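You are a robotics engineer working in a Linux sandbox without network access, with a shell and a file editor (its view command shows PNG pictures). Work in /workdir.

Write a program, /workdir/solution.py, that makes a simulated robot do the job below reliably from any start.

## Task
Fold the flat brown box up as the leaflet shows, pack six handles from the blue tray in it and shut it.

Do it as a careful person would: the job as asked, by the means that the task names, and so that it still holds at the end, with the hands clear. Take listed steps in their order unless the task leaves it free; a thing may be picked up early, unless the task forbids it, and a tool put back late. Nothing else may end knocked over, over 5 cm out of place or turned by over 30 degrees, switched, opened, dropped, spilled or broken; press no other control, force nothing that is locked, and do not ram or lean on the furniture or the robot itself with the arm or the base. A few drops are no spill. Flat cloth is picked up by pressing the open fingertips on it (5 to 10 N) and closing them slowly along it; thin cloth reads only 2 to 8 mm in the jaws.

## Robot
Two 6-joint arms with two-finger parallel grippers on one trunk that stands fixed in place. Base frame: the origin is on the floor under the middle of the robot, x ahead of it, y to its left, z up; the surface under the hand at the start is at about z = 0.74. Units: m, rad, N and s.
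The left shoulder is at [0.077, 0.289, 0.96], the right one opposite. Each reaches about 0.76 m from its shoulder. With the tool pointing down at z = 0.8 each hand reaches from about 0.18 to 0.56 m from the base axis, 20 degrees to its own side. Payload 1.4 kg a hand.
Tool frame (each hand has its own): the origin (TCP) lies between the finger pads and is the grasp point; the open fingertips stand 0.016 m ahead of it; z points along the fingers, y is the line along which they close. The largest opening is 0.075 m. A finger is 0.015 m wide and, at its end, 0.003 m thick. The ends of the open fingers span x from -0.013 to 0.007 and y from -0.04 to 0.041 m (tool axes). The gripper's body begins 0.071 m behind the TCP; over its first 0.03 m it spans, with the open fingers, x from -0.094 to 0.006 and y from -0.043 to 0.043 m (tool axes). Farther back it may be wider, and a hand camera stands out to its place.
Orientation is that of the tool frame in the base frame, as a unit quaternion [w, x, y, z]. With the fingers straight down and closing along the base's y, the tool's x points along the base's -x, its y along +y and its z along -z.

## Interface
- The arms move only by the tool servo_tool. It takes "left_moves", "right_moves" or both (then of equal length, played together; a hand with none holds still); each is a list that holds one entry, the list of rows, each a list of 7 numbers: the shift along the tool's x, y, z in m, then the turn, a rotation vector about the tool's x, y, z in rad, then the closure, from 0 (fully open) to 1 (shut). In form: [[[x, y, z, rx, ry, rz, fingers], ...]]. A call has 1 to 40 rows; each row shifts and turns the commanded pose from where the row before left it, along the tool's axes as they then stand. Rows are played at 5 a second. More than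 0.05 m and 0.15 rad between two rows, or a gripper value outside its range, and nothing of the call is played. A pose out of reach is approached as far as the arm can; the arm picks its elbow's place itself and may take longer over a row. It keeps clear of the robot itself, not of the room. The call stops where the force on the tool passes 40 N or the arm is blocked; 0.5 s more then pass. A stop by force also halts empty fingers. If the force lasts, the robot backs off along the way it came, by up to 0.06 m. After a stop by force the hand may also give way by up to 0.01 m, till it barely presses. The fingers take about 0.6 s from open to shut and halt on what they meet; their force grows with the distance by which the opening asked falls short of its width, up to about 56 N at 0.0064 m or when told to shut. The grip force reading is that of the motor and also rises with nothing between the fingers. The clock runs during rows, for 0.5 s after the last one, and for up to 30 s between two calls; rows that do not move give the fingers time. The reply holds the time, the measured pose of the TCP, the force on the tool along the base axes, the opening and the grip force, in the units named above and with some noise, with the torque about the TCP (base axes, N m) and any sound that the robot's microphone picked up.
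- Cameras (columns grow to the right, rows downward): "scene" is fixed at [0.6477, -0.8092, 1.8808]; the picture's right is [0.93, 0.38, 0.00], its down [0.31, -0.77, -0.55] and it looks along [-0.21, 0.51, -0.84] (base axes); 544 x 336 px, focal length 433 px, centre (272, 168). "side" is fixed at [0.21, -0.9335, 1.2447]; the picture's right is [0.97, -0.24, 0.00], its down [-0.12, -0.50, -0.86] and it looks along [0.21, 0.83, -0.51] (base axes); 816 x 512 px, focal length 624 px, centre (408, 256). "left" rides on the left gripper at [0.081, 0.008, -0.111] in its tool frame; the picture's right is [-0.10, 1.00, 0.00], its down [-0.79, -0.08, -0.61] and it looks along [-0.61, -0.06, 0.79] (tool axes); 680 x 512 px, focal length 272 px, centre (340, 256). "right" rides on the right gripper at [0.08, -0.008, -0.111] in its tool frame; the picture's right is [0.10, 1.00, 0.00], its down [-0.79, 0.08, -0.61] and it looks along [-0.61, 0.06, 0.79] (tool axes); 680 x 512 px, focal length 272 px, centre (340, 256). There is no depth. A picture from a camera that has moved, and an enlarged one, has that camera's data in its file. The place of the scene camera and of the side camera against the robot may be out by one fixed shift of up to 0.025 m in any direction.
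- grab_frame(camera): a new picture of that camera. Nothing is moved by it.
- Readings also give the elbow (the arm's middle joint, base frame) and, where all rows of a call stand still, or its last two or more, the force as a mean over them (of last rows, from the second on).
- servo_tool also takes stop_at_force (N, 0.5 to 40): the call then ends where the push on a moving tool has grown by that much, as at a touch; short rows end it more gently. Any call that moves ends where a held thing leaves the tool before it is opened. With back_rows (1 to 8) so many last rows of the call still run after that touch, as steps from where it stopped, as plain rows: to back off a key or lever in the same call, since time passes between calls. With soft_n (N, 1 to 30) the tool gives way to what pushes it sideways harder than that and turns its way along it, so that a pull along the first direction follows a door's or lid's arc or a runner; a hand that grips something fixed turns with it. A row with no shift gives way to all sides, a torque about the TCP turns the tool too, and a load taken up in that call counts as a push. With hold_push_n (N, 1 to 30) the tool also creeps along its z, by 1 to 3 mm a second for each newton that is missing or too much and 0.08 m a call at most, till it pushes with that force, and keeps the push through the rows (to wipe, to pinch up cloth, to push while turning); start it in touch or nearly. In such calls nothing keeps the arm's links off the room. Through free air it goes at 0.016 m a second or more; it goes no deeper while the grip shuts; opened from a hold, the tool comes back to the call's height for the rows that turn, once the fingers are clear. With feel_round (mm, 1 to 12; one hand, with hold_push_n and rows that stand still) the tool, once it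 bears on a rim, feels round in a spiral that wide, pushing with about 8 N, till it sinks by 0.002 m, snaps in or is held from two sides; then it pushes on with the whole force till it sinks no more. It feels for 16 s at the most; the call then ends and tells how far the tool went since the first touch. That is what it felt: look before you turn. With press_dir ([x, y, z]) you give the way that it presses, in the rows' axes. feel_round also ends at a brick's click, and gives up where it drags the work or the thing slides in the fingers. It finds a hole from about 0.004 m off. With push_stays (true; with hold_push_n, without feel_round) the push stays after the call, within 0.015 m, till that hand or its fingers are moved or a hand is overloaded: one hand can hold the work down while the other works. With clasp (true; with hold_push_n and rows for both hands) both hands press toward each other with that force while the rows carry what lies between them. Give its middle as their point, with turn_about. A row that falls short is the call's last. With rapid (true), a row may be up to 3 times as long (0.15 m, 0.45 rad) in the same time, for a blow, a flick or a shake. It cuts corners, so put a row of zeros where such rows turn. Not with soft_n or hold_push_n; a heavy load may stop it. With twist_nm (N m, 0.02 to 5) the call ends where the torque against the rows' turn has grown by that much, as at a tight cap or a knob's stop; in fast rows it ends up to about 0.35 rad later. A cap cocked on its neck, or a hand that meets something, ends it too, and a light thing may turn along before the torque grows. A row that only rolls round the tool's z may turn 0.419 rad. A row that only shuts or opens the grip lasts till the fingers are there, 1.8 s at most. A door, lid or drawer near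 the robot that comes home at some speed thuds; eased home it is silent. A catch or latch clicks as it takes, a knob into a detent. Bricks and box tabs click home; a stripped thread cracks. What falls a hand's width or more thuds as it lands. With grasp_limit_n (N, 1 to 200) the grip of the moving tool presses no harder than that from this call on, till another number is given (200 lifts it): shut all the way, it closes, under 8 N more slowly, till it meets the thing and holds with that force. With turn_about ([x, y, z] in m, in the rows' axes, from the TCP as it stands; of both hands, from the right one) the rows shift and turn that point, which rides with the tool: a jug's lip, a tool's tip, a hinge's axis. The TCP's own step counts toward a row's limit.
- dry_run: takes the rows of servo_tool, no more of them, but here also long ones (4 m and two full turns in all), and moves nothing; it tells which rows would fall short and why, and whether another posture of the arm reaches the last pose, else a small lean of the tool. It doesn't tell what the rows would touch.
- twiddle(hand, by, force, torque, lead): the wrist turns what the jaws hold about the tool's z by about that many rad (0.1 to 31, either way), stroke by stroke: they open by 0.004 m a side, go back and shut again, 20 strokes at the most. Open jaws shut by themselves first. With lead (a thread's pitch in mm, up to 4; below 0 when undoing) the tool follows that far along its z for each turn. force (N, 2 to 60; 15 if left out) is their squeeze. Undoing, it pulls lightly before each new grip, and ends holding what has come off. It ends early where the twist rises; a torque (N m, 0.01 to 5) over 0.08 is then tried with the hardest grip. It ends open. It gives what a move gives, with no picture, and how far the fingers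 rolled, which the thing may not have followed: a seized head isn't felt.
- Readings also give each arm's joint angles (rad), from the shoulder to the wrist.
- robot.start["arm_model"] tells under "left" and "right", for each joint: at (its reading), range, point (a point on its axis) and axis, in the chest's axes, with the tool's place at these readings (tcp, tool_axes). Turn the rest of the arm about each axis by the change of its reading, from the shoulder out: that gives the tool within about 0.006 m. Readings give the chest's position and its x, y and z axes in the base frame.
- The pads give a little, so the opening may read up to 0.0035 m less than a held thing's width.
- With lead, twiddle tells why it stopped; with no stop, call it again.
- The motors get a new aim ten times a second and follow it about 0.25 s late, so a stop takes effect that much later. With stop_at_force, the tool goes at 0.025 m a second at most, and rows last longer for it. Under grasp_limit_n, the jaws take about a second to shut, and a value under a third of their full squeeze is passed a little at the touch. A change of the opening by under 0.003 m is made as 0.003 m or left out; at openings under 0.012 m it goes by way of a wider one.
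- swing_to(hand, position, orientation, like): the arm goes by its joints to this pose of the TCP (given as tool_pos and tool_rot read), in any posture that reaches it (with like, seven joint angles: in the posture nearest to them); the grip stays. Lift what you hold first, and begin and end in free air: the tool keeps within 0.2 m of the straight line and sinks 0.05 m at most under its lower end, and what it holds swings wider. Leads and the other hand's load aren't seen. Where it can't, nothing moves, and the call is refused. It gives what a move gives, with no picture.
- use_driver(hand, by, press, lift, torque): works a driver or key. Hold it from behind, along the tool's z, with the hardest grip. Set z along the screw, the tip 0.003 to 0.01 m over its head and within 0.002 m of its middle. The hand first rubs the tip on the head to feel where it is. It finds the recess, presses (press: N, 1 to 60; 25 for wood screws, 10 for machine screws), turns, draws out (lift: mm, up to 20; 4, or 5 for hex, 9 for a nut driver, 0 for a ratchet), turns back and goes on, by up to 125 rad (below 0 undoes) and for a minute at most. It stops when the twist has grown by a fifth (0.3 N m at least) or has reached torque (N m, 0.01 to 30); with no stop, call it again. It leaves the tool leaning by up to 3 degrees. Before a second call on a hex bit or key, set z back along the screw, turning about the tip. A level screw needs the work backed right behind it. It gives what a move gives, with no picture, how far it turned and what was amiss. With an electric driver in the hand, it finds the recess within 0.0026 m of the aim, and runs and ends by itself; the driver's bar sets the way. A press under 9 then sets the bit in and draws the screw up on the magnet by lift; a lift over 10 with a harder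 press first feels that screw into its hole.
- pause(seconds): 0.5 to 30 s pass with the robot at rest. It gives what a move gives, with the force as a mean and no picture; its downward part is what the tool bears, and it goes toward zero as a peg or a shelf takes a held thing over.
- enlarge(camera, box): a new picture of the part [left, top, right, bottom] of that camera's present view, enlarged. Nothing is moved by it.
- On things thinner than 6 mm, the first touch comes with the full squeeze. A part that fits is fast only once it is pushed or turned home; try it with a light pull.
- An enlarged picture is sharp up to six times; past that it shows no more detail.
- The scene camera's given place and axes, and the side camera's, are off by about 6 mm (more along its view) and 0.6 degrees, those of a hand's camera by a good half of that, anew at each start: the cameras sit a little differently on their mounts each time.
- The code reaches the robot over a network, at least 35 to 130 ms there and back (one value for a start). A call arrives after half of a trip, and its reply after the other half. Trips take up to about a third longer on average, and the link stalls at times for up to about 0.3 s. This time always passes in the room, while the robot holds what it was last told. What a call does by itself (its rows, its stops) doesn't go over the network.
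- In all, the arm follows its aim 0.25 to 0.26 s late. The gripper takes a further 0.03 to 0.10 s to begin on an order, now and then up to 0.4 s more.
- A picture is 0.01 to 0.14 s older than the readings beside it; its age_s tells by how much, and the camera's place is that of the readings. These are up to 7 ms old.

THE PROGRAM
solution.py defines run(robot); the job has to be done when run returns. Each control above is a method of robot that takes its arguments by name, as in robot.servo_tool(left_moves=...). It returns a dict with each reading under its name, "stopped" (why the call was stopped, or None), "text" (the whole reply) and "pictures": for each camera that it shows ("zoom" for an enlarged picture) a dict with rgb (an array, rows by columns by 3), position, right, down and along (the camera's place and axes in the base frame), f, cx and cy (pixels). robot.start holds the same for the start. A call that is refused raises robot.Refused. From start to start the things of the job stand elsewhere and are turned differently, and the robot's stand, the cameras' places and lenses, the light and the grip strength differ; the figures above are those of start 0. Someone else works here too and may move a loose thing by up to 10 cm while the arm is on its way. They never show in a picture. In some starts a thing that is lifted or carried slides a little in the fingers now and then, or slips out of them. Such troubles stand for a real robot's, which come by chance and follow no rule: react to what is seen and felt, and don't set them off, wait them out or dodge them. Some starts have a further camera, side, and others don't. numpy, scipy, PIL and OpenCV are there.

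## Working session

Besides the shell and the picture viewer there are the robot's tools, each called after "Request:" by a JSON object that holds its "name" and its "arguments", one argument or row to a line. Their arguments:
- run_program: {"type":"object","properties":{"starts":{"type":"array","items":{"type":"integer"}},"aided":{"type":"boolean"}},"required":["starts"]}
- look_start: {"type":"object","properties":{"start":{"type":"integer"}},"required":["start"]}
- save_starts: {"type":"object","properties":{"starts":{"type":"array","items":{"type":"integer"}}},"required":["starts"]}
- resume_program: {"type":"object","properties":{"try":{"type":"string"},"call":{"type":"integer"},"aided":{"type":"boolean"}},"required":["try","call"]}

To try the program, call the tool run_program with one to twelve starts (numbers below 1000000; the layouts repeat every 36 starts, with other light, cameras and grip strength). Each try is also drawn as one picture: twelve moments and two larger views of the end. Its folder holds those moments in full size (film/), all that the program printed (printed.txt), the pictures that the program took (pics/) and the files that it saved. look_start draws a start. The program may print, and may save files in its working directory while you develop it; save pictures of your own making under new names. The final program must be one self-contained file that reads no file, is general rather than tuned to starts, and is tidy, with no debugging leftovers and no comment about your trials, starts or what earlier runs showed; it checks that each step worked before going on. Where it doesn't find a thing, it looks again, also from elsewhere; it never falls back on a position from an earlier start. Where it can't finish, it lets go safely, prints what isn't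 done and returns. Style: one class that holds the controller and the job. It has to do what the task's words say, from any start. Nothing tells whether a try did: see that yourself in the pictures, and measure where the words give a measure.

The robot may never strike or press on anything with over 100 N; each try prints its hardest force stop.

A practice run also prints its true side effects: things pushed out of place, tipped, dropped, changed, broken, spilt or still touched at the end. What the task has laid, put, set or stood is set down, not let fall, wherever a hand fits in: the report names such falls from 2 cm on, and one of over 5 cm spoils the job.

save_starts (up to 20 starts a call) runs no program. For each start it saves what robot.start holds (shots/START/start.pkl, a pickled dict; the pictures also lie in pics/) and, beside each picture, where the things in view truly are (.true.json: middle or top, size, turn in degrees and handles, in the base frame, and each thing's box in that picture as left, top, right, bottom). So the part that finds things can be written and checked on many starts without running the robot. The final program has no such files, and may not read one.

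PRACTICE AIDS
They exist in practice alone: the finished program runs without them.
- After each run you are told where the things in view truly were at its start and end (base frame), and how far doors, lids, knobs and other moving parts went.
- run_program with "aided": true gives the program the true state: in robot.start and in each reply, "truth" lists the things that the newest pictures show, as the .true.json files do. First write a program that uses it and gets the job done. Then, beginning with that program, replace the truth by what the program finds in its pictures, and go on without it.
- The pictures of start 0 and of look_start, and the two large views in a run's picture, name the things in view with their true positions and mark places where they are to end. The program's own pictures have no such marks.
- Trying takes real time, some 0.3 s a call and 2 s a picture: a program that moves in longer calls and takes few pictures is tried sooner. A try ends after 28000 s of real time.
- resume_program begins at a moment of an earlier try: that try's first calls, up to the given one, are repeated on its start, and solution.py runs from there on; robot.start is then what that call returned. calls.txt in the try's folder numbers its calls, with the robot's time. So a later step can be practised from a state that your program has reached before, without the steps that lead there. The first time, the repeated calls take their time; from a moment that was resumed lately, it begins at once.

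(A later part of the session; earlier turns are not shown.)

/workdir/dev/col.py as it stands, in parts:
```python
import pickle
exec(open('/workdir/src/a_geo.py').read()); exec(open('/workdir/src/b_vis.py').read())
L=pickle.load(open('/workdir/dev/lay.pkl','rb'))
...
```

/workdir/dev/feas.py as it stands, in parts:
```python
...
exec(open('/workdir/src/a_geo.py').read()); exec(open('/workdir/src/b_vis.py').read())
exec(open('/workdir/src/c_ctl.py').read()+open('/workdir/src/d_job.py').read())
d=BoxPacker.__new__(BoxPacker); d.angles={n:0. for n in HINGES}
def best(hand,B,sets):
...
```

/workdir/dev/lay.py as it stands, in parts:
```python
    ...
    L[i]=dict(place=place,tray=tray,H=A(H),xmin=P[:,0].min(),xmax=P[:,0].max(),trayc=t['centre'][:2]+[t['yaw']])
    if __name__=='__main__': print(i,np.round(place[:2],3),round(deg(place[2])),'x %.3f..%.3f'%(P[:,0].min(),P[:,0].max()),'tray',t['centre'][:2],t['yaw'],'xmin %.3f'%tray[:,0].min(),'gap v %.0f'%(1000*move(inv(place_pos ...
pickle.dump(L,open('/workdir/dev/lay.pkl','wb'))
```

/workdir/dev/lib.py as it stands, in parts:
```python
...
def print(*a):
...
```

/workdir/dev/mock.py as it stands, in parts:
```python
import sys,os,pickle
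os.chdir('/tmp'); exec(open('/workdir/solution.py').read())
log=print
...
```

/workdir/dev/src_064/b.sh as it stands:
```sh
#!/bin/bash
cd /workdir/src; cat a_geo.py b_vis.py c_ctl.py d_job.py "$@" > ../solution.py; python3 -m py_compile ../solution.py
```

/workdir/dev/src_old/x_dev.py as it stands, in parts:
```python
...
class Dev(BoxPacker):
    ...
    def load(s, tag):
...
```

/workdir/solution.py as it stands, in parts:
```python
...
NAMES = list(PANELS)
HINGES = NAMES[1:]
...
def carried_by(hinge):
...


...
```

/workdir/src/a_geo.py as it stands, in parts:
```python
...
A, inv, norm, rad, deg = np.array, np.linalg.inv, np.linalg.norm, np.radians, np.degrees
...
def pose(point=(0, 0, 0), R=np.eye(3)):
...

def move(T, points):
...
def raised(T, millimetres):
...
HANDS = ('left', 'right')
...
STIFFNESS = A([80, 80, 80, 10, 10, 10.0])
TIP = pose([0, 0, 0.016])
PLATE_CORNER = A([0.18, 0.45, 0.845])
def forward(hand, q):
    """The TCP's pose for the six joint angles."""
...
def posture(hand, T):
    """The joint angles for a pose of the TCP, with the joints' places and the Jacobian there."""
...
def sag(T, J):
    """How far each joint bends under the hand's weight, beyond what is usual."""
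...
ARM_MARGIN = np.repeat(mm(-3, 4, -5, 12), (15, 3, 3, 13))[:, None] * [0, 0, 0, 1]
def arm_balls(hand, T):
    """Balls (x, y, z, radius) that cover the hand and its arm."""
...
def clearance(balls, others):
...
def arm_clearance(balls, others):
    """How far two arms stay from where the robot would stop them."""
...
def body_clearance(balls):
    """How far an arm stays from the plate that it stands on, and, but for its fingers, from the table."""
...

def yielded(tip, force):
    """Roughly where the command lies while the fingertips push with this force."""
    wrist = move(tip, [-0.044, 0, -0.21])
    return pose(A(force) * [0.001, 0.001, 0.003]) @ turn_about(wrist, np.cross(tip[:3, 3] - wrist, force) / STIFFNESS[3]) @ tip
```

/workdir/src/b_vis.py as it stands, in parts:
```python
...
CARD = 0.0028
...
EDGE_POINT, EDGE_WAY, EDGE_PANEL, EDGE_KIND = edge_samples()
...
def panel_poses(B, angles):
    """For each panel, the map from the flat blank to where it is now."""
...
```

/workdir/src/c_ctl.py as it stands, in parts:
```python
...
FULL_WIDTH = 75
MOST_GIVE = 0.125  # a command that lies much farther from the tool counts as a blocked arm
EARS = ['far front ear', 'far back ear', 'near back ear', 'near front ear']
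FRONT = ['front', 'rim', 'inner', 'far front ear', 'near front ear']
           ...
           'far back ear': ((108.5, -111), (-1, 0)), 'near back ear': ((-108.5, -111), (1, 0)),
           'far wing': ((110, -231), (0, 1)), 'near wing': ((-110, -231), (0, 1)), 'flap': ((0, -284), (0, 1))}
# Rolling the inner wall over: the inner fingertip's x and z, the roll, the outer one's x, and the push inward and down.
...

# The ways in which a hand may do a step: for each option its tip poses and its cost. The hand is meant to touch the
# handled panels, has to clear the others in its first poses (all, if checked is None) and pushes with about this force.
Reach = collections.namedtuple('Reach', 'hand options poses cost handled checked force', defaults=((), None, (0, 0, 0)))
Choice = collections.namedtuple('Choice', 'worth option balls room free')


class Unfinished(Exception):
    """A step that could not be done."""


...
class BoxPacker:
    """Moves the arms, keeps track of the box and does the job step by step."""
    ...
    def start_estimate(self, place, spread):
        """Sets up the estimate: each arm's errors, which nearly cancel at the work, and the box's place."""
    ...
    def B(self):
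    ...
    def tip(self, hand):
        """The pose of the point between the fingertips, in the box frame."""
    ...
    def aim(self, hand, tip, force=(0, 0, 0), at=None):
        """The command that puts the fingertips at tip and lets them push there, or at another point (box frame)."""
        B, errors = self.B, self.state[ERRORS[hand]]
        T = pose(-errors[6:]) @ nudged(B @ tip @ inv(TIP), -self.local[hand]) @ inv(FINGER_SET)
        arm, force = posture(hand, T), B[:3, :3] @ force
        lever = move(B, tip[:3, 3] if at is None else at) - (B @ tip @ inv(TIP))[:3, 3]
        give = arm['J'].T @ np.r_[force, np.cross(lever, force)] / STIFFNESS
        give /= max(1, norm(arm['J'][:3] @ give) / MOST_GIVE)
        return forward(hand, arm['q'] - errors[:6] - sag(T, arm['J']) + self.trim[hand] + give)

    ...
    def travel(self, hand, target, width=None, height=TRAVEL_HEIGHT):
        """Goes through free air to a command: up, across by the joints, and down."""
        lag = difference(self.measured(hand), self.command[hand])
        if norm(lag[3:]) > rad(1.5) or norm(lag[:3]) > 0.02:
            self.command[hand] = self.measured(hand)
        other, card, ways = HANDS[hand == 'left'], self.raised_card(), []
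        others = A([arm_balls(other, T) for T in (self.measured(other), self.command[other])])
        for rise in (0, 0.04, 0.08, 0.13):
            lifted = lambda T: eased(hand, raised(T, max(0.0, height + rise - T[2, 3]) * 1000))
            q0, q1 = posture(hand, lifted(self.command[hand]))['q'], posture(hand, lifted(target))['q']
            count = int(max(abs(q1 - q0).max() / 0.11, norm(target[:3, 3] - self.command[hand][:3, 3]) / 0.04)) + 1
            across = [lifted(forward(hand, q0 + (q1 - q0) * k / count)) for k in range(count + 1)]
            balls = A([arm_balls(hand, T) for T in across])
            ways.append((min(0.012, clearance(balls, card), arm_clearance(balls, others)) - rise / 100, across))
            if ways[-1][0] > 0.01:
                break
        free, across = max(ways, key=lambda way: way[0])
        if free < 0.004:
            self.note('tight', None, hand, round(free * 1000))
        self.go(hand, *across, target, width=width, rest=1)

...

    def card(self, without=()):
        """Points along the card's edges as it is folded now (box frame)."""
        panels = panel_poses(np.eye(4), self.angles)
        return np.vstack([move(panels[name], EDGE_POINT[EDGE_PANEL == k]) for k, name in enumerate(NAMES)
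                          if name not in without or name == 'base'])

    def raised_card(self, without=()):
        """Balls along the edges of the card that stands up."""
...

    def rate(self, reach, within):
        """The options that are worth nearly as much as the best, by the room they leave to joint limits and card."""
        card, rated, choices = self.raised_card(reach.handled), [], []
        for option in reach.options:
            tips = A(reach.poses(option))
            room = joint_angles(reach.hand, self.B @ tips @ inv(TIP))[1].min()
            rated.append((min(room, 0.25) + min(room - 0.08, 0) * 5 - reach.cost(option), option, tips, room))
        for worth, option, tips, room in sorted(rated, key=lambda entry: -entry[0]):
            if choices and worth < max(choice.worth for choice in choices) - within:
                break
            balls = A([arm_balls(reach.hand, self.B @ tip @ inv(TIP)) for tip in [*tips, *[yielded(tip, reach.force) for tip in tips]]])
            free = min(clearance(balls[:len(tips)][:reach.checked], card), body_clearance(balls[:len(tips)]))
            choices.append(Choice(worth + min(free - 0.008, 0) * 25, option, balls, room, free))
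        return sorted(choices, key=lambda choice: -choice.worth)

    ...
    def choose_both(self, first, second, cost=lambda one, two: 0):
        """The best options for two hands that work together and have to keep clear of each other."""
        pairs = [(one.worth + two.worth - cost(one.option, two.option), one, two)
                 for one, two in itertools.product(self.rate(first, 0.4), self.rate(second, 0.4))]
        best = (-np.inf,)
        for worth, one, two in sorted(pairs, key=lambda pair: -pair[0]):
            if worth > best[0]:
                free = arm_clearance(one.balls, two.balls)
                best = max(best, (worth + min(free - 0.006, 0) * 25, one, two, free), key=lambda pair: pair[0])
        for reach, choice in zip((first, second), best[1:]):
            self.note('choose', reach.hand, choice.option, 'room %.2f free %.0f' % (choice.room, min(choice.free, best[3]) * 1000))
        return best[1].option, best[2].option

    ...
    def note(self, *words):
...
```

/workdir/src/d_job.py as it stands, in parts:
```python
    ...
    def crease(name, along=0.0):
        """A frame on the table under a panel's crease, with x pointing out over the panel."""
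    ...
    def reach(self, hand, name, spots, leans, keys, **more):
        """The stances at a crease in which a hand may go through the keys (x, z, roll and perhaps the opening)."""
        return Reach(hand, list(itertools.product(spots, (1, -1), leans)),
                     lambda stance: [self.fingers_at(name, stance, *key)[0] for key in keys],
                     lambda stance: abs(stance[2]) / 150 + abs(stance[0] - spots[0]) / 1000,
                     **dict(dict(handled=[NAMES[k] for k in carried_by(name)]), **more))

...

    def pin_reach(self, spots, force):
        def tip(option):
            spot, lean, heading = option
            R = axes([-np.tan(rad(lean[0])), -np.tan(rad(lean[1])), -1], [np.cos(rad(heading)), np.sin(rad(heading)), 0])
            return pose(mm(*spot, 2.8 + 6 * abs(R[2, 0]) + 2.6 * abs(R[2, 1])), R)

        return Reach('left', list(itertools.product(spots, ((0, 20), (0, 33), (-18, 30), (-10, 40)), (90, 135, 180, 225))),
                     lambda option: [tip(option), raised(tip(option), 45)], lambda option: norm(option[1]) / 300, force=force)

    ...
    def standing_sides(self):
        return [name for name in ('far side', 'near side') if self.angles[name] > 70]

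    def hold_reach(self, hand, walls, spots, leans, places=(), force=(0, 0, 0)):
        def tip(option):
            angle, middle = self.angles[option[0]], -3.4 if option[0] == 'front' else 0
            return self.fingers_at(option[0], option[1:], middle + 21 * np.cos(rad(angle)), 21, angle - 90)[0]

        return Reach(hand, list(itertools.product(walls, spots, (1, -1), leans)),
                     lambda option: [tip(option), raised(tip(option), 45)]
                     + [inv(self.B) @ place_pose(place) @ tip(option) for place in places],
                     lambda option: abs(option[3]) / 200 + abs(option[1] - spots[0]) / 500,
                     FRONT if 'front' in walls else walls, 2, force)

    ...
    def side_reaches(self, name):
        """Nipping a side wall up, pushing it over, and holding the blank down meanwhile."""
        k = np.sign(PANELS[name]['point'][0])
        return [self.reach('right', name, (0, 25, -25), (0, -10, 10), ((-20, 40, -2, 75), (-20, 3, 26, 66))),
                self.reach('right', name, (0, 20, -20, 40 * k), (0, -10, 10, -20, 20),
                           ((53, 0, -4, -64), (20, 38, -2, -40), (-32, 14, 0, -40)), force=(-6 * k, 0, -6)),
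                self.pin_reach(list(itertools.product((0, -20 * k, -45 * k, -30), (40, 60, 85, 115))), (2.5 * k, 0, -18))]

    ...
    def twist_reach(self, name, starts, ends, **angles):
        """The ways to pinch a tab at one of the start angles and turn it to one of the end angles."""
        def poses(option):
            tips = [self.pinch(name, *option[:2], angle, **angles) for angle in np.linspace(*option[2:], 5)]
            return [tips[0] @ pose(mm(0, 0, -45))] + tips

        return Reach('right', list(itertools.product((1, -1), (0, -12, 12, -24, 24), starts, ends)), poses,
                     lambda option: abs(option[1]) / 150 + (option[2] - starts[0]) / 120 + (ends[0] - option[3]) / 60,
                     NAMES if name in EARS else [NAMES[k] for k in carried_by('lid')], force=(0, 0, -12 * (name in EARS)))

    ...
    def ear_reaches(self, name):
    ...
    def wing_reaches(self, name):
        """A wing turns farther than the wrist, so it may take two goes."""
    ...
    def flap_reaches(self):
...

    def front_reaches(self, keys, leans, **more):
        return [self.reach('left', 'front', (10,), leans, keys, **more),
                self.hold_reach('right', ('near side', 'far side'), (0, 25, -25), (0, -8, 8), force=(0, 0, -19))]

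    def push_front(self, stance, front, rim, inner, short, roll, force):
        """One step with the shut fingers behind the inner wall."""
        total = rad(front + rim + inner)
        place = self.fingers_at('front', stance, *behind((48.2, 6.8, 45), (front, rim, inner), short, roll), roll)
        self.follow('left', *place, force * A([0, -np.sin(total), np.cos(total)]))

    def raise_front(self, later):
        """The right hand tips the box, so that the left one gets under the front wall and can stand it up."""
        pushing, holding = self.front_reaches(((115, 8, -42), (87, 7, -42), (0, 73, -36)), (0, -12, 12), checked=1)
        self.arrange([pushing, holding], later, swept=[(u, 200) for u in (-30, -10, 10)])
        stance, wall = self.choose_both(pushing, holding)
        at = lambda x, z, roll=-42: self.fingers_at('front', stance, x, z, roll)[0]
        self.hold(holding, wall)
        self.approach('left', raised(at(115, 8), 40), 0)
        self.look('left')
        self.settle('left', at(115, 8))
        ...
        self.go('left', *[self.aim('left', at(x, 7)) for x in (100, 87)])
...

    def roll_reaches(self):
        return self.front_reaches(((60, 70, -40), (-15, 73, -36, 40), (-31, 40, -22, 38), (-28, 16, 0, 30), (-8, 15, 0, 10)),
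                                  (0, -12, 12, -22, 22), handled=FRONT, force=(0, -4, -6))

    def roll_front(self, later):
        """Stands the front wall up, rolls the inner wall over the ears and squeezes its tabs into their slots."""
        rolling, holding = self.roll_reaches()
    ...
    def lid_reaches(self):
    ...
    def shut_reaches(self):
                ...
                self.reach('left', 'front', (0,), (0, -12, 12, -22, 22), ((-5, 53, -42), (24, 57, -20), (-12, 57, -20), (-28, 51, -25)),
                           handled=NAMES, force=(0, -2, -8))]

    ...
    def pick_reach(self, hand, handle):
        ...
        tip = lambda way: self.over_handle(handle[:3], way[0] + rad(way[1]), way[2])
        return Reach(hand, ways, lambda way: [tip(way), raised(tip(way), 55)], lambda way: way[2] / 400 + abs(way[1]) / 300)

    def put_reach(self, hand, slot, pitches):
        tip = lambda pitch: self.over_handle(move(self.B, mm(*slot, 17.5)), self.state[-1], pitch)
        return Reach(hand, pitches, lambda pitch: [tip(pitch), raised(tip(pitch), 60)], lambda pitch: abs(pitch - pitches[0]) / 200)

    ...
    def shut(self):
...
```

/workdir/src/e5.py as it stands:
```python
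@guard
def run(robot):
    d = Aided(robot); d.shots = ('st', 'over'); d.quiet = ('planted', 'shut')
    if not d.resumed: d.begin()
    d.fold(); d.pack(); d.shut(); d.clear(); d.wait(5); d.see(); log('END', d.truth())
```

```bash
cd /workdir && cp -r src dev/src_071 && python3 - <<'E'
import re
def sub(path, old, new):
    s=open(path).read(); assert s.count(old)==1,(path,old,s.count(old)); open(path,'w').write(s.replace(old,new))
a='src/a_geo.py'; c='src/c_ctl.py'
s=open(a).read(); s=s[:s.index('def yielded')]+'''def give(arm, force, lever):
    """How far the joints' commands lead while the hand pushes at a lever from the TCP, and the share that is allowed."""
    lead = arm['J'].T @ np.r_[force, np.cross(lever, force)] / STIFFNESS
    way = arm['J'] @ lead
    share = 1 / max(1, norm(way[:3]) / MOST_GIVE[0], norm(way[3:]) / MOST_GIVE[1])
    return lead * share, share
'''
s=s.replace("TIP = pose(","MOST_GIVE = (0.1, 0.26)  # a command that lies much farther from the tool (m, rad) counts as a blocked arm\nTIP = pose(")
open(a,'w').write(s)
sub(c,"MOST_GIVE = 0.125  # a command that lies much farther from the tool counts as a blocked arm\n","")
sub(c,"""        give = arm['J'].T @ np.r_[force, np.cross(lever, force)] / STIFFNESS
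        give /= max(1, norm(arm['J'][:3] @ give) / MOST_GIVE)
        return forward(hand, arm['q'] - errors[:6] - sag(T, arm['J']) + self.trim[hand] + give)""",
"""        return forward(hand, arm['q'] - errors[:6] - sag(T, arm['J']) + self.trim[hand] + give(arm, force, lever)[0])""")
sub(c,"""            balls = A([arm_balls(reach.hand, self.B @ tip @ inv(TIP)) for tip in [*tips, *[yielded(tip, reach.force) for tip in tips]]])
            free = min(clearance(balls[:len(tips)][:reach.checked], card), body_clearance(balls[:len(tips)]))
            choices.append(Choice(worth + min(free - 0.008, 0) * 25, option, balls, room, free))""",
"""            tools, force = self.B @ tips @ inv(TIP), self.B[:3, :3] @ reach.force
            arms = [posture(reach.hand, T) for T in tools[reach.loaded]]
            gives = [give(arm, force, [0, 0, -0.016]) for arm in arms]
            pushed = [forward(reach.hand, arm['q'] + lead) for arm, (lead, _) in zip(arms, gives)]
            balls = A([arm_balls(reach.hand, T) for T in [*tools, *pushed]])
            free = min(clearance(balls[:len(tips)][:reach.checked], card), body_clearance(balls[:len(tips)]))
            share = min([1] + [share for _, share in gives])
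            choices.append(Choice(worth + min(free - 0.008, 0) * 25 + share - 1, option, balls, room, free, share))""")
sub(c,"""Reach = collections.namedtuple('Reach', 'hand options poses cost handled checked force', defaults=((), None, (0, 0, 0)))
Choice = collections.namedtuple('Choice', 'worth option balls room free')""",
"""Reach = collections.namedtuple('Reach', 'hand options poses cost handled checked force loaded',
                               defaults=((), None, (0, 0, 0), slice(0)))
Choice = collections.namedtuple('Choice', 'worth option balls room free share')""")
sub(c,"""                best = max(best, (worth + min(free - 0.006, 0) * 25, one, two, free), key=lambda pair: pair[0])
        for reach, choice in zip((first, second), best[1:]):
            self.note('choose', reach.hand, choice.option, 'room %.2f free %.0f' % (choice.room, min(choice.free, best[3]) * 1000))""",
"""                best = max(best, (worth + min(free - 0.025, 0) * 10 + min(free - 0.01, 0) * 20, one, two, free), key=lambda pair: pair[0])
        self.best = best
        for reach, choice in zip((first, second), best[1:]):
            self.note('choose', reach.hand, choice.option, 'room %.2f free %.0f apart %.0f share %.2f' % (choice.room, choice.free * 1000, best[3] * 1000, choice.share))""")
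d='src/d_job.py'
sub(d,"""        return Reach('left', list(itertools.product(spots, ((0, 20), (0, 33), (-18, 30), (-10, 40)), (90, 135, 180, 225))),
                     lambda option: [tip(option), raised(tip(option), 45)], lambda option: norm(option[1]) / 300, force=force)""",
"""        return Reach('left', list(itertools.product(spots, ((0, 12), (0, 23), (0, 33), (-15, 20), (-15, 32)), (90, 135, 180, 225))),
                     lambda option: [tip(option), raised(tip(option), 45)], lambda option: norm(option[1]) / 400,
                     force=force, loaded=slice(1))""")
sub(d,"""                     lambda option: abs(option[3]) / 200 + abs(option[1] - spots[0]) / 500,
                     FRONT if 'front' in walls else walls, 2, force)""","""                     lambda option: abs(option[3]) / 300 + abs(option[1] - spots[0]) / 500,
                     FRONT if 'front' in walls else walls, 2, force, slice(1))""")
sub(d,"""**dict(dict(handled=[NAMES[k] for k in carried_by(name)]), **more))""","""**dict(dict(handled=[NAMES[k] for k in carried_by(name)], loaded=slice(1, None)), **more))""")
sub(d,"""                self.reach('right', name, (0, 20, -20, 40 * k), (0, -10, 10, -20, 20),
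                           ((53, 0, -4, -64), (20, 38, -2, -40), (-32, 14, 0, -40)), force=(-6 * k, 0, -6)),
                self.pin_reach(list(itertools.product((0, -20 * k, -45 * k, -30), (40, 60, 85, 115))), (2.5 * k, 0, -18))]""",
"""                self.reach('right', name, (0, 20, -20), (0, 10 * k, 20 * k),
                           ((53, 45, -4, -64), (50, 0, -4, -64), (20, 38, -2, -40), (-32, 14, 0, -40)), force=(-6 * k, 0, -3)),
                self.pin_reach(list(itertools.product((0, -20 * k, -40 * k), (45, 66))), (2 * k, 0, -17))]""")
sub(d,"""force=(0, 0, -12 * (name in EARS)))""","""force=(0, 0, -12 * (name in EARS)),
                     loaded=slice(1, None))""")
sub(d,"""('near side', 'far side'), (0, 25, -25), (0, -8, 8), force=(0, 0, -19))]""","""('near side', 'far side'), (0, 22, -22), (0, -10, 10, -20, 20), force=(0, 0, -19))]""")
sub(d,"""(0, -12, 12, -22, 22), handled=FRONT, force=(0, -4, -6))""","""(0, -12, 12), handled=FRONT, force=(0, -7, -6))""")
sub(d,"""(0, 73, -36)), (0, -12, 12), checked=1)""","""(0, 73, -36)), (0, -12, 12), checked=1, force=(0, -4, 0))""")
E
cat > dev/maps.py <<'E'
import sys,os,pickle
os.chdir('/tmp'); exec(open('/workdir/solution.py').read())
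class R: start=pickle.load(open('/workdir/shots/14/start.pkl','rb'))
d=BoxPacker(R); d.start_estimate([.4,-.15,0],[.002,.002,.01])
S={'near side':82,'far side':82}; E={n:88 for n in EARS}; F=dict(front=90,rim=87,inner=93); Lr=dict(back=38,lid=10); W={'far wing':88,'near wing':88}
sc=lambda name:(lambda stance, spot: (spot[0][1] - stance[0] * d.crease(name)[1, 1]) / 400)
steps={'near':({'near side':14},lambda:(*d.side_reaches('near side')[1:],sc('near side'))),
 'far':({'near side':82,'far side':14},lambda:(*d.side_reaches('far side')[1:],sc('far side'))),
 'raise':(S|E,lambda:d.front_reaches(((115, 8, -42), (87, 7, -42), (0, 73, -36)), (0, -12, 12), checked=1,force=(0,-4,0))),
 'roll':(S|E|dict(front=49),lambda:d.roll_reaches()),
 'lid':(S|E|F,lambda:d.lid_reaches()),
 'flap':(S|E|F|Lr|W,lambda:d.flap_reaches()),
 'shut':(S|E|F|Lr|W|dict(flap=55),lambda:d.shut_reaches())}
for k,n in enumerate(EARS): steps[''.join(w[0] for w in n.split())]=(S|{m:88 for m in EARS[:k]},lambda n=n:d.ear_reaches(n))
for n in W:
  steps[n[0]+'w1']=(S|E|F|Lr,lambda n=n:d.wing_reaches(n)[::2]); steps[n[0]+'w2']=(S|E|F|Lr|{n:46},lambda n=n:d.wing_reaches(n)[1:])
def ev(name,p):
    d.angles={n:0. for n in HINGES}|steps[name][0]; d.state[-3:]=[p[0]/1000,p[1]/1000,rad(p[2])]
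    d.choose_both(*steps[name][1]()); return d.best
if __name__=='__main__':
  if len(sys.argv)>2:
    for name in sys.argv[1].split():
      for p in eval(sys.argv[2]):
        t=time.time(); w,a,b,f=ev(name,p); print(name,p,'%.2f apart %.0f'%(w,f*1000),*['| %s room %.2f free %.0f share %.2f'%(re.sub(r'np.float64|\.0','',str(c.option)),c.room,c.free*1000,c.share) for c in(a,b)],'%.1fs'%(time.time()-t))
  else:
    for name in sys.argv[1].split():
      print(name,' yaw -15|0|15; x 360 400 440 480; entries: worth*10')
      for y in(-70,-120,-170,-220):
        print('%5d'%y,' | '.join(' '.join('%3.0f'%max(-99,ev(name,(x,y,yaw))[0]*10) for x in(360,400,440,480)) for yaw in(-15,0,15)),flush=True)
E
bash src/b.sh x_dev.py e5.py; python3 dev/maps.py 'near far ffe fbe nbe nfe raise' '[(360,-170,0),(420,-170,0)]' & python3 dev/maps.py 'roll lid fw1 fw2 nw1 nw2 flap shut' '[(360,-110,0),(420,-110,0)]' > /tmp/o2; wait; cat /tmp/o2
```

```text
near (360, -170, 0) 0.14 apart 34 | (0, -1, (-20)) room 0.29 free 23 share 1.00 | (((40), 66), (0, 23), 135) room 0.26 free 56 share 1.00 1.3s
near (420, -170, 0) 0.07 apart 27 | (0, -1, (-20)) room 0.37 free 24 share 1.00 | ((0, 66), (0, 23), 180) room 0.22 free 43 share 0.96 1.1s
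far (360, -170, 0) 0.11 apart 31 | (0, 1, (20)) room 0.40 free 24 share 1.00 | ((0, 66), (0, 33), 180) room 0.82 free 38 share 0.99 1.8s
far (420, -170, 0) 0.12 apart 30 | (0, 1, (20)) room 0.40 free 24 share 1.00 | ((0, 66), (0, 33), 180) room 0.44 free 38 share 1.00 1.6s
ffe (360, -170, 0) 0.21 apart 27 | (1, 12, 0, 157) room 0.09 free 55 share 1.00 | ((-55, 160), (0, 23), 225) room 0.62 free 30 share 1.00 0.6s
ffe (420, -170, 0) 0.24 apart 29 | (1, 0, 0, 157) room 0.08 free 67 share 1.00 | ((-55, 160), (0, 33), 225) room 0.78 free 19 share 1.00 0.5s
fbe (360, -170, 0) 0.47 apart 31 | (-1, 0, 0, 157) room 0.62 free 67 share 1.00 | ((0, 160), (0, 12), 90) room 0.80 free 41 share 1.00 0.6s
fbe (420, -170, 0) 0.47 apart 33 | (-1, 0, 0, 157) room 0.45 free 67 share 1.00 | ((0, 160), (0, 12), 90) room 0.47 free 41 share 1.00 0.5s
nbe (360, -170, 0) 0.47 apart 45 | (-1, 0, 0, 157) room 0.44 free 44 share 1.00 | ((0, 160), (0, 12), 135) room 0.71 free 37 share 1.00 0.6s
nbe (420, -170, 0) 0.47 apart 47 | (-1, 0, 0, 157) room 0.58 free 67 share 1.00 | ((0, 160), (0, 12), 135) room 0.35 free 37 share 1.00 0.6s
nfe (360, -170, 0) 0.36 apart 28 | (1, -12, 0, 157) room 0.25 free 13 share 1.00 | ((55, 160), (0, 23), 135) room 0.61 free 56 share 1.00 0.6s
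nfe (420, -170, 0) 0.34 apart 48 | (1, -12, 0, 157) room 0.36 free 67 share 1.00 | ((55, 160), (0, 33), 135) room 0.37 free 55 share 1.00 0.6s
raise (360, -170, 0) 0.47 apart 43 | (10, 1, 0) room 0.88 free 34 share 1.00 | ('near side', 0, 1, -10) room 0.49 free 33 share 1.00 0.5s
raise (420, -170, 0) 0.47 apart 42 | (10, 1, 0) room 0.58 free 34 share 1.00 | ('near side', 0, 1, -10) room 0.70 free 38 share 1.00 0.4s
roll (360, -110, 0) 0.20 apart 12 | (10, 1, -12) room 0.70 free 46 share 1.00 | ('far side', -22, 1, 0) room 0.20 free 17 share 1.00 0.6s
roll (420, -110, 0) 0.28 apart 15 | (10, 1, -12) room 0.38 free 46 share 1.00 | ('far side', 0, 1, 10) room 0.25 free 14 share 1.00 0.4s
lid (360, -110, 0) 0.42 apart 98 | (0, -1, 12) room 0.36 free 32 share 1.00 | ('front', 0, 1, 0) room 0.35 free 25 share 1.00 0.1s
lid (420, -110, 0) 0.38 apart 93 | (0, -1, 12) room 0.34 free 32 share 1.00 | ('front', 0, 1, -12) room 0.31 free 46 share 1.00 0.0s
fw1 (360, -110, 0) 0.33 apart 96 | (-1, -12, 0, 85) room 0.19 free 108 share 1.00 | ((0, 15), (0, 12), 90) room 0.32 free 30 share 1.00 0.5s
fw1 (420, -110, 0) 0.23 apart 134 | (-1, -12, 0, 85) room 0.12 free 108 share 1.00 | ((0, 15), (0, 23), 90) room 0.30 free 19 share 1.00 0.5s
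fw2 (360, -110, 0) 0.41 apart 107 | (1, 0, 68, 157) room 0.19 free 106 share 1.00 | ((0, 15), (0, 12), 90) room 0.32 free 30 share 1.00 0.7s
fw2 (420, -110, 0) 0.00 apart 138 | (1, 0, 68, 157) room 0.04 free 106 share 1.00 | ((0, 15), (0, 23), 90) room 0.30 free 19 share 1.00 0.6s
nw1 (360, -110, 0) 0.47 apart 122 | (-1, 0, 0, 85) room 0.29 free 64 share 1.00 | ((0, 15), (0, 12), 90) room 0.32 free 30 share 1.00 0.6s
nw1 (420, -110, 0) 0.44 apart 141 | (-1, 0, 0, 85) room 0.28 free 91 share 1.00 | ((0, 15), (0, 23), 90) room 0.30 free 19 share 1.00 0.6s
nw2 (360, -110, 0) 0.17 apart 48 | (1, 24, 68, 157) room 0.11 free 83 share 1.00 | ((0, 15), (0, 12), 90) room 0.32 free 30 share 1.00 0.6s
nw2 (420, -110, 0) -0.21 apart 77 | (1, 24, 68, 157) room 0.03 free 106 share 1.00 | ((0, 15), (0, 23), 90) room 0.30 free 19 share 1.00 0.5s
flap (360, -110, 0) 0.30 apart 31 | (-1, -24, 0, 100) room 0.28 free 56 share 1.00 | ((0, 15), (0, 12), 180) room 0.36 free 8 share 1.00 0.6s
flap (420, -110, 0) 0.28 apart 45 | (-1, -24, 0, 100) room 0.34 free 104 share 1.00 | ((0, 15), (-15, 20), 180) room 0.58 free 10 share 1.00 0.5s
shut (360, -110, 0) 0.30 apart 81 | (0, -1, 12) room 0.13 free 47 share 1.00 | (0, 1, 0) room 0.80 free 80 share 1.00 0.1s
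shut (420, -110, 0) 0.13 apart 81 | (0, -1, 12) room 0.06 free 47 share 1.00 | (0, 1, 0) room 0.41 free 80 share 1.00 0.1s
```

```bash
cd /workdir && cat > /tmp/t2.py <<'E'
import sys; sys.path.insert(0,'/workdir/dev'); sys.argv=sys.argv[:1]
from maps import *
for p in ((360,-110,0),(420,-110,0),(400,-110,-15),(400,-110,15)):
    d.angles={n:0. for n in HINGES}|steps['roll'][0]; d.state[-3:]=[p[0]/1000,p[1]/1000,rad(p[2])]
    a,b=d.roll_reaches(); out=[]
    for one in d.rate(a,1):
        for two in d.rate(b,1):
            c=arm_clearance(one.balls,two.balls); ph=clearance(one.balls[:5],two.balls[:1])
            D=cdist(one.balls.reshape(-1,4)[:,:3],two.balls.reshape(-1,4)[:,:3])-(one.balls+ARM_MARGIN).reshape(-1,4)[:,3:]-(two.balls+ARM_MARGIN).reshape(-1,4)[:,3]
            i,j=np.unravel_index(D.argmin(),D.shape)
            out.append((round(c*1000),round(ph*1000),one.option,round(one.room,2),two.option,round(two.room,2),round(two.free*1000),round(two.share,2),divmod(int(i),34),divmod(int(j),34)))
    print(p)
    good=[o for o in out if o[3]>.15 and o[5]>.12 and o[6]>3]
    for o in sorted(good,key=lambda o:-o[0])[:4]+sorted([o for o in good if o[2][2]==0 and o[4][0]=='near side'],key=lambda o:-o[0])[:3]: print('  ',*o)
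E
python3 /tmp/t2.py
```

```text
(360, -110, 0)
   12 24 (10, 1, -12) 0.7 ('far side', -22, 1, 0) 0.2 17 1 (8, 8) (2, 20)
   10 31 (10, 1, -12) 0.7 ('far side', -22, 1, 10) 0.26 8 1 (7, 8) (2, 20)
   9 28 (10, 1, -12) 0.7 ('far side', 0, 1, 10) 0.21 14 1 (8, 8) (2, 20)
   7 19 (10, 1, -12) 0.7 ('far side', -22, 1, -10) 0.13 27 1 (7, 21) (2, 29)
   -10 5 (10, 1, 0) 0.42 ('near side', 22, 1, -20) 0.47 30 1 (7, 20) (0, 14)
   -20 -23 (10, 1, 0) 0.42 ('near side', 0, 1, -10) 0.65 33 1 (7, 20) (0, 15)
   -20 -16 (10, 1, 0) 0.42 ('near side', 0, 1, -20) 0.52 33 1 (7, 20) (0, 14)
(420, -110, 0)
   16 24 (10, 1, -12) 0.38 ('far side', -22, 1, 0) 0.19 17 1 (7, 21) (2, 29)
   15 28 (10, 1, -12) 0.38 ('far side', 0, 1, 10) 0.25 14 1 (8, 8) (2, 20)
   15 31 (10, 1, -12) 0.38 ('far side', -22, 1, 10) 0.29 8 1 (7, 8) (2, 20)
   3 15 (10, 1, -12) 0.38 ('far side', 22, 1, 10) 0.2 11 1 (7, 21) (2, 29)
(400, -110, -15)
   -8 -7 (10, 1, -12) 0.41 ('far side', -22, -1, 10) 0.39 37 1 (8, 21) (1, 13)
   -11 2 (10, 1, -12) 0.41 ('far side', -22, -1, 20) 0.57 30 1 (7, 21) (1, 13)
   -12 3 (10, 1, -12) 0.41 ('near side', 22, 1, -20) 0.64 30 1 (7, 23) (1, 21)
   -13 -3 (10, 1, -12) 0.41 ('far side', 0, -1, 20) 0.5 49 1 (4, 21) (1, 13)
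(400, -110, 15)
   16 31 (10, 1, -12) 0.53 ('far side', -22, 1, 10) 0.21 8 1 (7, 8) (2, 20)
   5 28 (10, 1, -12) 0.53 ('far side', 0, 1, 10) 0.21 14 1 (7, 21) (2, 28)
   3 -2 (10, 1, 0) 0.33 ('near side', 22, -1, -10) 0.49 8 1 (7, 20) (0, 20)
   2 24 (10, 1, -12) 0.53 ('far side', -22, 1, 0) 0.17 17 1 (7, 21) (2, 28)
   3 -2 (10, 1, 0) 0.33 ('near side', 22, -1, -10) 0.49 8 1 (7, 20) (0, 20)
   -4 -14 (10, 1, 0) 0.33 ('near side', 0, -1, -10) 0.41 14 1 (3, 20) (0, 20)
   -4 -14 (10, 1, 0) 0.33 ('near side', -22, -1, -10) 0.33 11 1 (4, 20) (0, 20)
```

```bash
cd /workdir && cat > dev/ed.py <<'E'
def sub(path, old, new, n=1):
    path='/workdir/src/'+{'a':'a_geo.py','b':'b_vis.py','c':'c_ctl.py','d':'d_job.py','x':'x_dev.py'}.get(path,path)
    s=open(path).read(); assert s.count(old)==n,(path,old,s.count(old)); open(path,'w').write(s.replace(old,new))
def between(path, start, end, new):
    path='/workdir/src/'+{'a':'a_geo.py','b':'b_vis.py','c':'c_ctl.py','d':'d_job.py','x':'x_dev.py'}.get(path,path)
    s=open(path).read(); assert s.count(start)==1,(start,s.count(start)); i=s.index(start); j=s.index(end,i+1) if end else len(s); open(path,'w').write(s[:i]+new+s[j:])
E
cat > /tmp/e.py <<'E'
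import sys; sys.path.insert(0,'/workdir/dev')
from ed import *
between('c',"# The ways in which a hand may do a step","class Unfinished",'''# The ways in which a hand may do a step: for each option its tip poses and its cost. The hand has to clear these points
# of card in its first poses (in all, if checked is None), and pushes with about this force in the loaded ones.
Reach = collections.namedtuple('Reach', 'hand options poses cost card checked force loaded',
                               defaults=(np.zeros((0, 3)), None, (0, 0, 0), slice(0)))
Choice = collections.namedtuple('Choice', 'worth option balls room free share')


''')
between('c',"    def card(self, without=()):","    def rate(",'''    def card(self, without=(), **angles):
        """Points along the card's edges as it is folded now, or with some hinges at other angles (box frame)."""
        panels = panel_poses(np.eye(4), dict(self.angles, **angles))
        return np.vstack([move(panels[name], EDGE_POINT[EDGE_PANEL == k]) for k, name in enumerate(NAMES)
                          if name not in without or name == 'base'])

    def card_balls(self, card):
        """Balls at those points of card that stand above the table."""
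        return np.c_[move(self.B, card), np.full(len(card), CARD / 2)][card[:, 2] > 0.012]

''')
sub('c',"card, rated, choices = self.raised_card(reach.handled), [], []","card, rated, choices = self.card_balls(reach.card), [], []")
sub('c',"other, card, ways = HANDS[hand == 'left'], self.raised_card(), []","other, ways = HANDS[hand == 'left'], []\n        card = np.zeros((0, 4)) if self.state is None else self.card_balls(self.card())")
sub('d',"""**dict(dict(handled=[NAMES[k] for k in carried_by(name)], loaded=slice(1, None)), **more))""","""**dict(dict(card=self.card([NAMES[k] for k in carried_by(name)]), loaded=slice(1, None)), **more))""")
sub('d',"def pin_reach(self, spots, force):","def pin_reach(self, spots, force, sweep=({},)):")
sub('d',"""                     force=force, loaded=slice(1))""","""                     np.vstack([self.card(**angles) for angles in sweep]), None, force, slice(1))""")
sub('d',"places=(), force=(0, 0, 0)):","places=(), force=(0, 0, 0), sweep=()):")
sub('d',"""                     FRONT if 'front' in walls else walls, 2, force, slice(1))""","""                     np.vstack([self.card(FRONT if 'front' in walls else walls, **angles) for angles in sweep or [{}]]), 2, force, slice(1))""")
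sub('d',"""(45, 66))), (2 * k, 0, -17))]""","""(45, 66))), (2 * k, 0, -17),
                               [{name: angle} for angle in (60, 90, 115, 140)])]""")
sub('d',"""NAMES if name in EARS else [NAMES[k] for k in carried_by('lid')], force""","""self.card(NAMES if name in EARS else [NAMES[k] for k in carried_by('lid')]), force""")
between('d',"    def front_reaches(","    def push_front(",'''    def front_reaches(self, keys, curls, **more):
        return [self.reach('left', 'front', (10,), (0, -12, 12), keys, **more),
                self.hold_reach('right', ('near side', 'far side'), (0, 22, -22), (0, -10, 10, -20, 20), force=(0, 0, -19),
                                sweep=[dict(front=92, rim=curl, inner=curl) for curl in curls])]

    def raise_reaches(self):
        return self.front_reaches(((115, 8, -42), (87, 7, -42), (0, 73, -36)), (9,), checked=1, force=(0, -4, 0))

''')
sub('d',"self.front_reaches(((115, 8, -42), (87, 7, -42), (0, 73, -36)), (0, -12, 12), checked=1, force=(0, -4, 0))","self.raise_reaches()")
between('d',"    def roll_reaches(","    def roll_front(",'''    def roll_reaches(self):
        """Rolling the inner wall over, holding the box meanwhile, and squeezing the wall shut."""
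        return [*self.front_reaches(((60, 70, -40), (-15, 73, -36, 40), (-31, 40, -22, 38)), (9, 20, 32, 45), card=self.card(FRONT), force=(0, -6, -6)),
                self.reach('left', 'front', (10,), (0, -12, 12), ((-28, 16, 0, 30), (-8, 15, 0, 10)), card=self.card(FRONT))]

''')
sub('d',"handled=NAMES, force=(0, -2, -8))]","card=self.card(NAMES), force=(0, -2, -8))]")
sub('d',"""lambda way: way[2] / 400 + abs(way[1]) / 300)""","""lambda way: way[2] / 400 + abs(way[1]) / 300, self.card())""")
sub('d',"""lambda pitch: abs(pitch - pitches[0]) / 200)""","""lambda pitch: abs(pitch - pitches[0]) / 200, self.card())""")
E
python3 /tmp/e.py; sed -i "s/lambda:d.front_reaches(.*$/d.raise_reaches),/; s/lambda:d.roll_reaches()/lambda:d.roll_reaches()[:2]/" dev/maps.py; bash src/b.sh x_dev.py e5.py; python3 dev/maps.py 'near far raise' '[(360,-170,0),(420,-170,0)]';  python3 dev/maps.py 'roll' '[(360,-110,0),(420,-110,0),(400,-110,15),(400,-110,-15)]';  python3 dev/maps.py 'near far' > /tmp/o1 & python3 dev/maps.py 'raise roll lid shut ffe nfe' > /tmp/o2; wait; cat /tmp/o1 /tmp/o2
```

```text
near (360, -170, 0) 0.14 apart 34 | (0, -1, (-20)) room 0.29 free 23 share 1.00 | (((40), 66), (0, 23), 135) room 0.26 free 56 share 1.00 1.5s
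near (420, -170, 0) 0.07 apart 27 | (0, -1, (-20)) room 0.37 free 24 share 1.00 | ((0, 66), (0, 23), 180) room 0.22 free 42 share 0.96 1.1s
far (360, -170, 0) 0.10 apart 16 | (0, 1, (20)) room 0.40 free 24 share 1.00 | (((-40), 45), (-15, 20), 90) room 0.81 free 15 share 1.00 1.7s
far (420, -170, 0) 0.12 apart 29 | (0, 1, (20)) room 0.40 free 24 share 1.00 | (((-40), 66), (0, 33), 180) room 0.70 free 15 share 1.00 1.4s
raise (360, -170, 0) 0.47 apart 29 | (10, 1, 0) room 0.88 free 34 share 1.00 | ('far side', 0, 1, 10) room 0.35 free 14 share 1.00 0.4s
raise (420, -170, 0) 0.47 apart 59 | (10, 1, 0) room 0.58 free 34 share 1.00 | ('near side', 0, -1, -10) room 0.27 free 14 share 1.00 0.4s
roll (360, -110, 0) 0.42 apart 24 | (10, 1, 0) room 0.91 free 38 share 1.00 | ('near side', 0, 1, -20) room 0.52 free 10 share 1.00 0.4s
roll (420, -110, 0) 0.42 apart 23 | (10, 1, 0) room 0.54 free 38 share 1.00 | ('near side', 0, 1, -20) room 0.73 free 10 share 1.00 0.4s
roll (400, -110, 15) 0.42 apart 39 | (10, 1, 0) room 0.88 free 38 share 1.00 | ('near side', 22, -1, -10) room 0.49 free 8 share 1.00 0.4s
roll (400, -110, -15) 0.40 apart 22 | (10, 1, 0) room 0.34 free 38 share 1.00 | ('near side', 0, 1, -20) room 0.72 free 10 share 1.00 0.3s
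near  yaw -15|0|15; x 360 400 440 480; entries: worth*10
  -70   1   1   0  -1 |   1   1   1   0 |   2   2   2   2
 -120   1   0  -1  -2 |   1   1   1  -0 |   2   2   2   1
 -170   0  -1  -2  -4 |   1   1  -0  -2 |   2   1   0  -1
 -220  -1  -2  -3 -12 |   0  -1  -2  -3 |   1  -0  -0  -2
far  yaw -15|0|15; x 360 400 440 480; entries: worth*10
  -70   2   1   1  -7 |   1   1   1 -13 |   1   1 -13 -32
 -120   1   1   1  -0 |   1   1   1 -10 |   1   1  -8 -26
 -170   1   1   1   0 |   1   1   1 -10 |   1   1  -5 -24
 -220   1   1   0  -1 |   1   1   0 -12 |   1   1  -3 -21
raise  yaw -15|0|15; x 360 400 440 480; entries: worth*10
  -70   4   4   4   4 |   4   4   4   4 |   4   5   5   5
 -120   4   4   4   4 |   5   5   4   4 |   4   5   5   5
 -170   4   4   4   2 |   5   5   5   4 |   4   5   5   5
 -220   5   4   3  -7 |   5   5   5   4 |   4   5   5   5
roll  yaw -15|0|15; x 360 400 440 480; entries: worth*10
  -70   4   4   4   3 |   4   4   4   4 |   4   4   4   4
 -120   4   4   3   2 |   4   4   4   3 |   4   4   4   4
 -170   4   3   3  -6 |   4   4   3   3 |   4   4   4   3
 -220   4   3  -5 -21 |   4   4   3  -5 |   5   4   3   2
lid  yaw -15|0|15; x 360 400 440 480; entries: worth*10
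  -70   4   5   5  -0 |   5   4   4   3 |   3  -6 -19 -36
 -120   5   5  -0 -14 |   4   4   3 -10 |  -8 -17 -33 -50
 -170   3  -4 -17 -31 |   2  -2 -19 -37 | -21 -31 -42 -47
 -220 -14 -22 -31 -35 | -16 -27 -36 -52 | -25 -33 -53 -72
shut  yaw -15|0|15; x 360 400 440 480; entries: worth*10
  -70   5   5   4   4 |   4   4   4   2 | -12 -32 -30 -38
 -120   5   4   3   3 |   3   0  -5 -16 | -30 -36 -35 -49
 -170   0   3   3   2 | -10 -15 -32 -31 | -41 -40 -45 -47
 -220  -5  -3  -4 -17 | -27 -40 -38 -37 | -44 -44 -45 -46
ffe  yaw -15|0|15; x 360 400 440 480; entries: worth*10
  -70 -22 -21 -20 -37 | -12  -9 -20 -36 |   0  -4 -18 -34
 -120 -16 -16 -14 -26 |  -4  -4  -8 -25 |   3   3  -5 -22
 -170 -10 -10  -9 -18 |   2   1   2 -16 |   4   4   3 -11
 -220  -3  -1  -3 -12 |   3   3   4  -8 |   4   4   4  -3
nfe  yaw -15|0|15; x 360 400 440 480; entries: worth*10
  -70 -20 -19 -16 -11 |   1   2   3   3 |   3   4   4   4
 -120 -16 -11 -10  -4 |   2   3   3   3 |   3   4   4   4
 -170  -3  -6   0  -1 |   4   4   3   3 |   3   4   4   4
 -220   2   1   2  -0 |   4   3   3   3 |   3   4   4   3
```

```bash
cd /workdir && python3 dev/maps.py 'fw1 fw2 flap fbe' > /tmp/o1 & cd /workdir; python3 dev/maps.py 'nw1 nw2 nbe' > /tmp/o2; wait; cat /tmp/o1 /tmp/o2; python3 - <<'E'
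import pickle,numpy as np
L=pickle.load(open('/workdir/dev/lay.pkl','rb'))
for i in range(20):
    l=L[i]; t=l['tray'][:,:2]; k=t[:,1].argsort()[:2]; print(i,np.round(l['place']*[1000,1000,57.3]),np.round(t[k]*1000).astype(int).tolist(),round(l['xmax'],3))
E
```

```text
fw1  yaw -15|0|15; x 360 400 440 480; entries: worth*10
  -70   5   5   5   4 |   4   4   3  -9 |  -5 -27 -32 -40
 -120   5   4   4   4 |   3   3  -3 -20 | -17 -31 -32 -46
 -170   4   4   4   2 |  -4  -7 -21 -30 | -27 -32 -37 -55
 -220  -1   1   0 -10 | -13 -23 -33 -38 | -37 -35 -48 -69
fw2  yaw -15|0|15; x 360 400 440 480; entries: worth*10
  -70   4   4   3   2 |   5   4   3 -16 |  -8 -25 -27 -46
 -120   5   4   4   4 |   4   2  -8 -20 | -19 -27 -34 -52
 -170   4   4   4   2 |  -2  -9 -26 -25 | -30 -29 -43 -61
 -220   3   2  -2 -15 | -13 -30 -29 -40 | -31 -34 -53 -73
flap  yaw -15|0|15; x 360 400 440 480; entries: worth*10
  -70   4   4   4   4 |   3   3   3   3 |   2  -1  -9 -19
 -120   4   4   4   4 |   3   3   3   3 | -11 -19 -29 -28
 -170   3   3   2   1 |  -2  -1  -2  -7 | -29 -32 -34 -37
 -220   1   1   1  -4 | -16 -18 -26 -33 | -26 -35 -44 -45
fbe  yaw -15|0|15; x 360 400 440 480; entries: worth*10
  -70   5   5   5   2 |   5   5   4  -5 |   5   5  -3 -20
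 -120   5   5   5   4 |   5   5   5   1 |   5   5   3 -13
 -170   5   5   5   4 |   5   5   5   1 |   5   5   4  -8
 -220   5   5   4   4 |   5   5   5   2 |   5   5   5  -5
nw1  yaw -15|0|15; x 360 400 440 480; entries: worth*10
  -70   5   5   5   4 |   5   5   5   4 |   4   4   4   3
 -120   5   4   4   4 |   5   5   4   4 |   3   3   3   3
 -170   4   4   4   3 |   4   4   4   2 |   3   2   2   0
 -220   4   3   2  -2 |   3   2   1  -2 |  -1  -2  -5 -12
nw2  yaw -15|0|15; x 360 400 440 480; entries: worth*10
  -70   5   5   5   4 |   3   2   2   2 |   1  -1  -3  -8
 -120   3   4   4   4 |   2   1  -7  -9 |   3   1  -6 -15
 -170   2   2   2   0 |   4   3  -0  -6 |   0  -5 -13 -26
 -220   4   1  -3 -14 |   2   1  -3 -11 |  -7 -13 -24 -44
nbe  yaw -15|0|15; x 360 400 440 480; entries: worth*10
  -70 -10  -3  -1  -4 |   4   4   5   5 |   5   5   5   5
 -120  -1   3   3   3 |   5   5   5   5 |   5   5   5   5
 -170   3   4   4   4 |   5   5   5   5 |   5   5   5   5
 -220   3   5   4   4 |   5   5   5   5 |   5   5   5   5
0 [ 385. -231.    0.] [[544, -61], [308, 48]] 0.519
1 [ 520. -174.   -9.] [[412, 56], [671, 83]] 0.668
2 [ 499. -175.  -13.] [[393, -3], [642, 74]] 0.653
3 [ 418. -295.    0.] [[387, -67], [543, -31]] 0.552
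4 [368. -62. -18.] [[349, 163], [608, 181]] 0.528
5 [ 430. -170.    0.] [[315, 37], [569, 95]] 0.564
6 [ 475. -174.   19.] [[453, 22], [712, 45]] 0.669
7 [ 405. -168.   13.] [[584, 9], [325, 36]] 0.578
8 [ 441. -203.  -14.] [[350, -15], [592, 83]] 0.596
9 [ 412. -144.  -23.] [[349, 115], [609, 129]] 0.578
10 [ 405. -232.   -9.] [[636, -69], [378, -38]] 0.553
11 [ 354. -103.    3.] [[503, 71], [264, 172]] 0.492
12 [395. -96.   4.] [[618, 100], [358, 114]] 0.534
13 [ 506. -150.  -13.] [[447, 46], [705, 82]] 0.66
14 [ 506. -101.   -3.] [[699, 123], [443, 168]] 0.644
15 [ 403. -123.    8.] [[545, 52], [295, 124]] 0.557
16 [ 447. -228.  -13.] [[585, 8], [326, 26]] 0.601
17 [ 473. -205.    3.] [[463, 17], [721, 53]] 0.611
18 [ 377. -239.    3.] [[273, 12], [532, 35]] 0.515
19 [ 409. -238.   22.] [[593, 0], [339, 58]] 0.612
```

```bash
cd /workdir && cat > /tmp/t3.py <<'E'
import sys; sys.path.insert(0,'/workdir/dev'); names=sys.argv[1].split(); sys.argv=sys.argv[:1]
from maps import *
for name in names:
      print(name,' yaw -28|-21|-14; x 350 390 430')
      for y in(-100,-150,-190):
        print('%5d'%y,' | '.join(' '.join('%3.0f'%max(-99,ev(name,(x,y,yaw))[0]*10) for x in(350,390,430)) for yaw in(-28,-21,-14)),flush=True)
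E
python3 /tmp/t3.py 'roll lid shut flap' > /tmp/o1 & cd /workdir; python3 /tmp/t3.py 'fw1 fw2 nw1 nw2' > /tmp/o2; wait; cat /tmp/o1 /tmp/o2
```

```text
roll  yaw -28|-21|-14; x 350 390 430
 -100   4   3   3 |   4   4   3 |   4   4   3
 -150   3   3   2 |   4   3   3 |   4   4   3
 -190   3   2  -9 |   3   3   0 |   4   4   3
lid  yaw -28|-21|-14; x 350 390 430
 -100  -2  -1  -3 |   4   4   4 |   5   5   4
 -150  -2  -1 -13 |   3   3  -9 |   4   3  -6
 -190  -9 -15 -26 |  -4 -11 -23 |   1  -8 -20
shut  yaw -28|-21|-14; x 350 390 430
 -100  -1   3   4 |   3   4   4 |   5   5   4
 -150  -3   2   4 |  -0   4   3 |   3   3   3
 -190  -3   1   2 |  -4   2   3 |  -3   2   2
flap  yaw -28|-21|-14; x 350 390 430
 -100   4   4   4 |   4   4   4 |   4   4   4
 -150   4   4   4 |   3   4   4 |   3   3   3
 -190   3   4   3 |   3   3   3 |   2   3   2
fw1  yaw -28|-21|-14; x 350 390 430
 -100   5   5   4 |   5   5   4 |   5   5   4
 -150   5   4   4 |   5   4   4 |   4   4   4
 -190   4   4   4 |   4   4   3 |   3   3   3
fw2  yaw -28|-21|-14; x 350 390 430
 -100   4   1   0 |   5   4   3 |   5   5   4
 -150   5   4   3 |   5   4   4 |   5   4   4
 -190   4   4   4 |   4   4   4 |   4   4   3
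nw1  yaw -28|-21|-14; x 350 390 430
 -100   2   4   4 |   4   5   4 |   5   5   4
 -150   4   4   4 |   4   4   4 |   5   4   4
 -190   3   4   4 |   3   4   4 |   4   4   4
nw2  yaw -28|-21|-14; x 350 390 430
 -100   4   5   4 |   4   5   4 |   4   4   4
 -150   4   4   4 |   3   4   4 |   3   3   2
 -190   3   3   3 |   3   3   2 |   4   1   1
```

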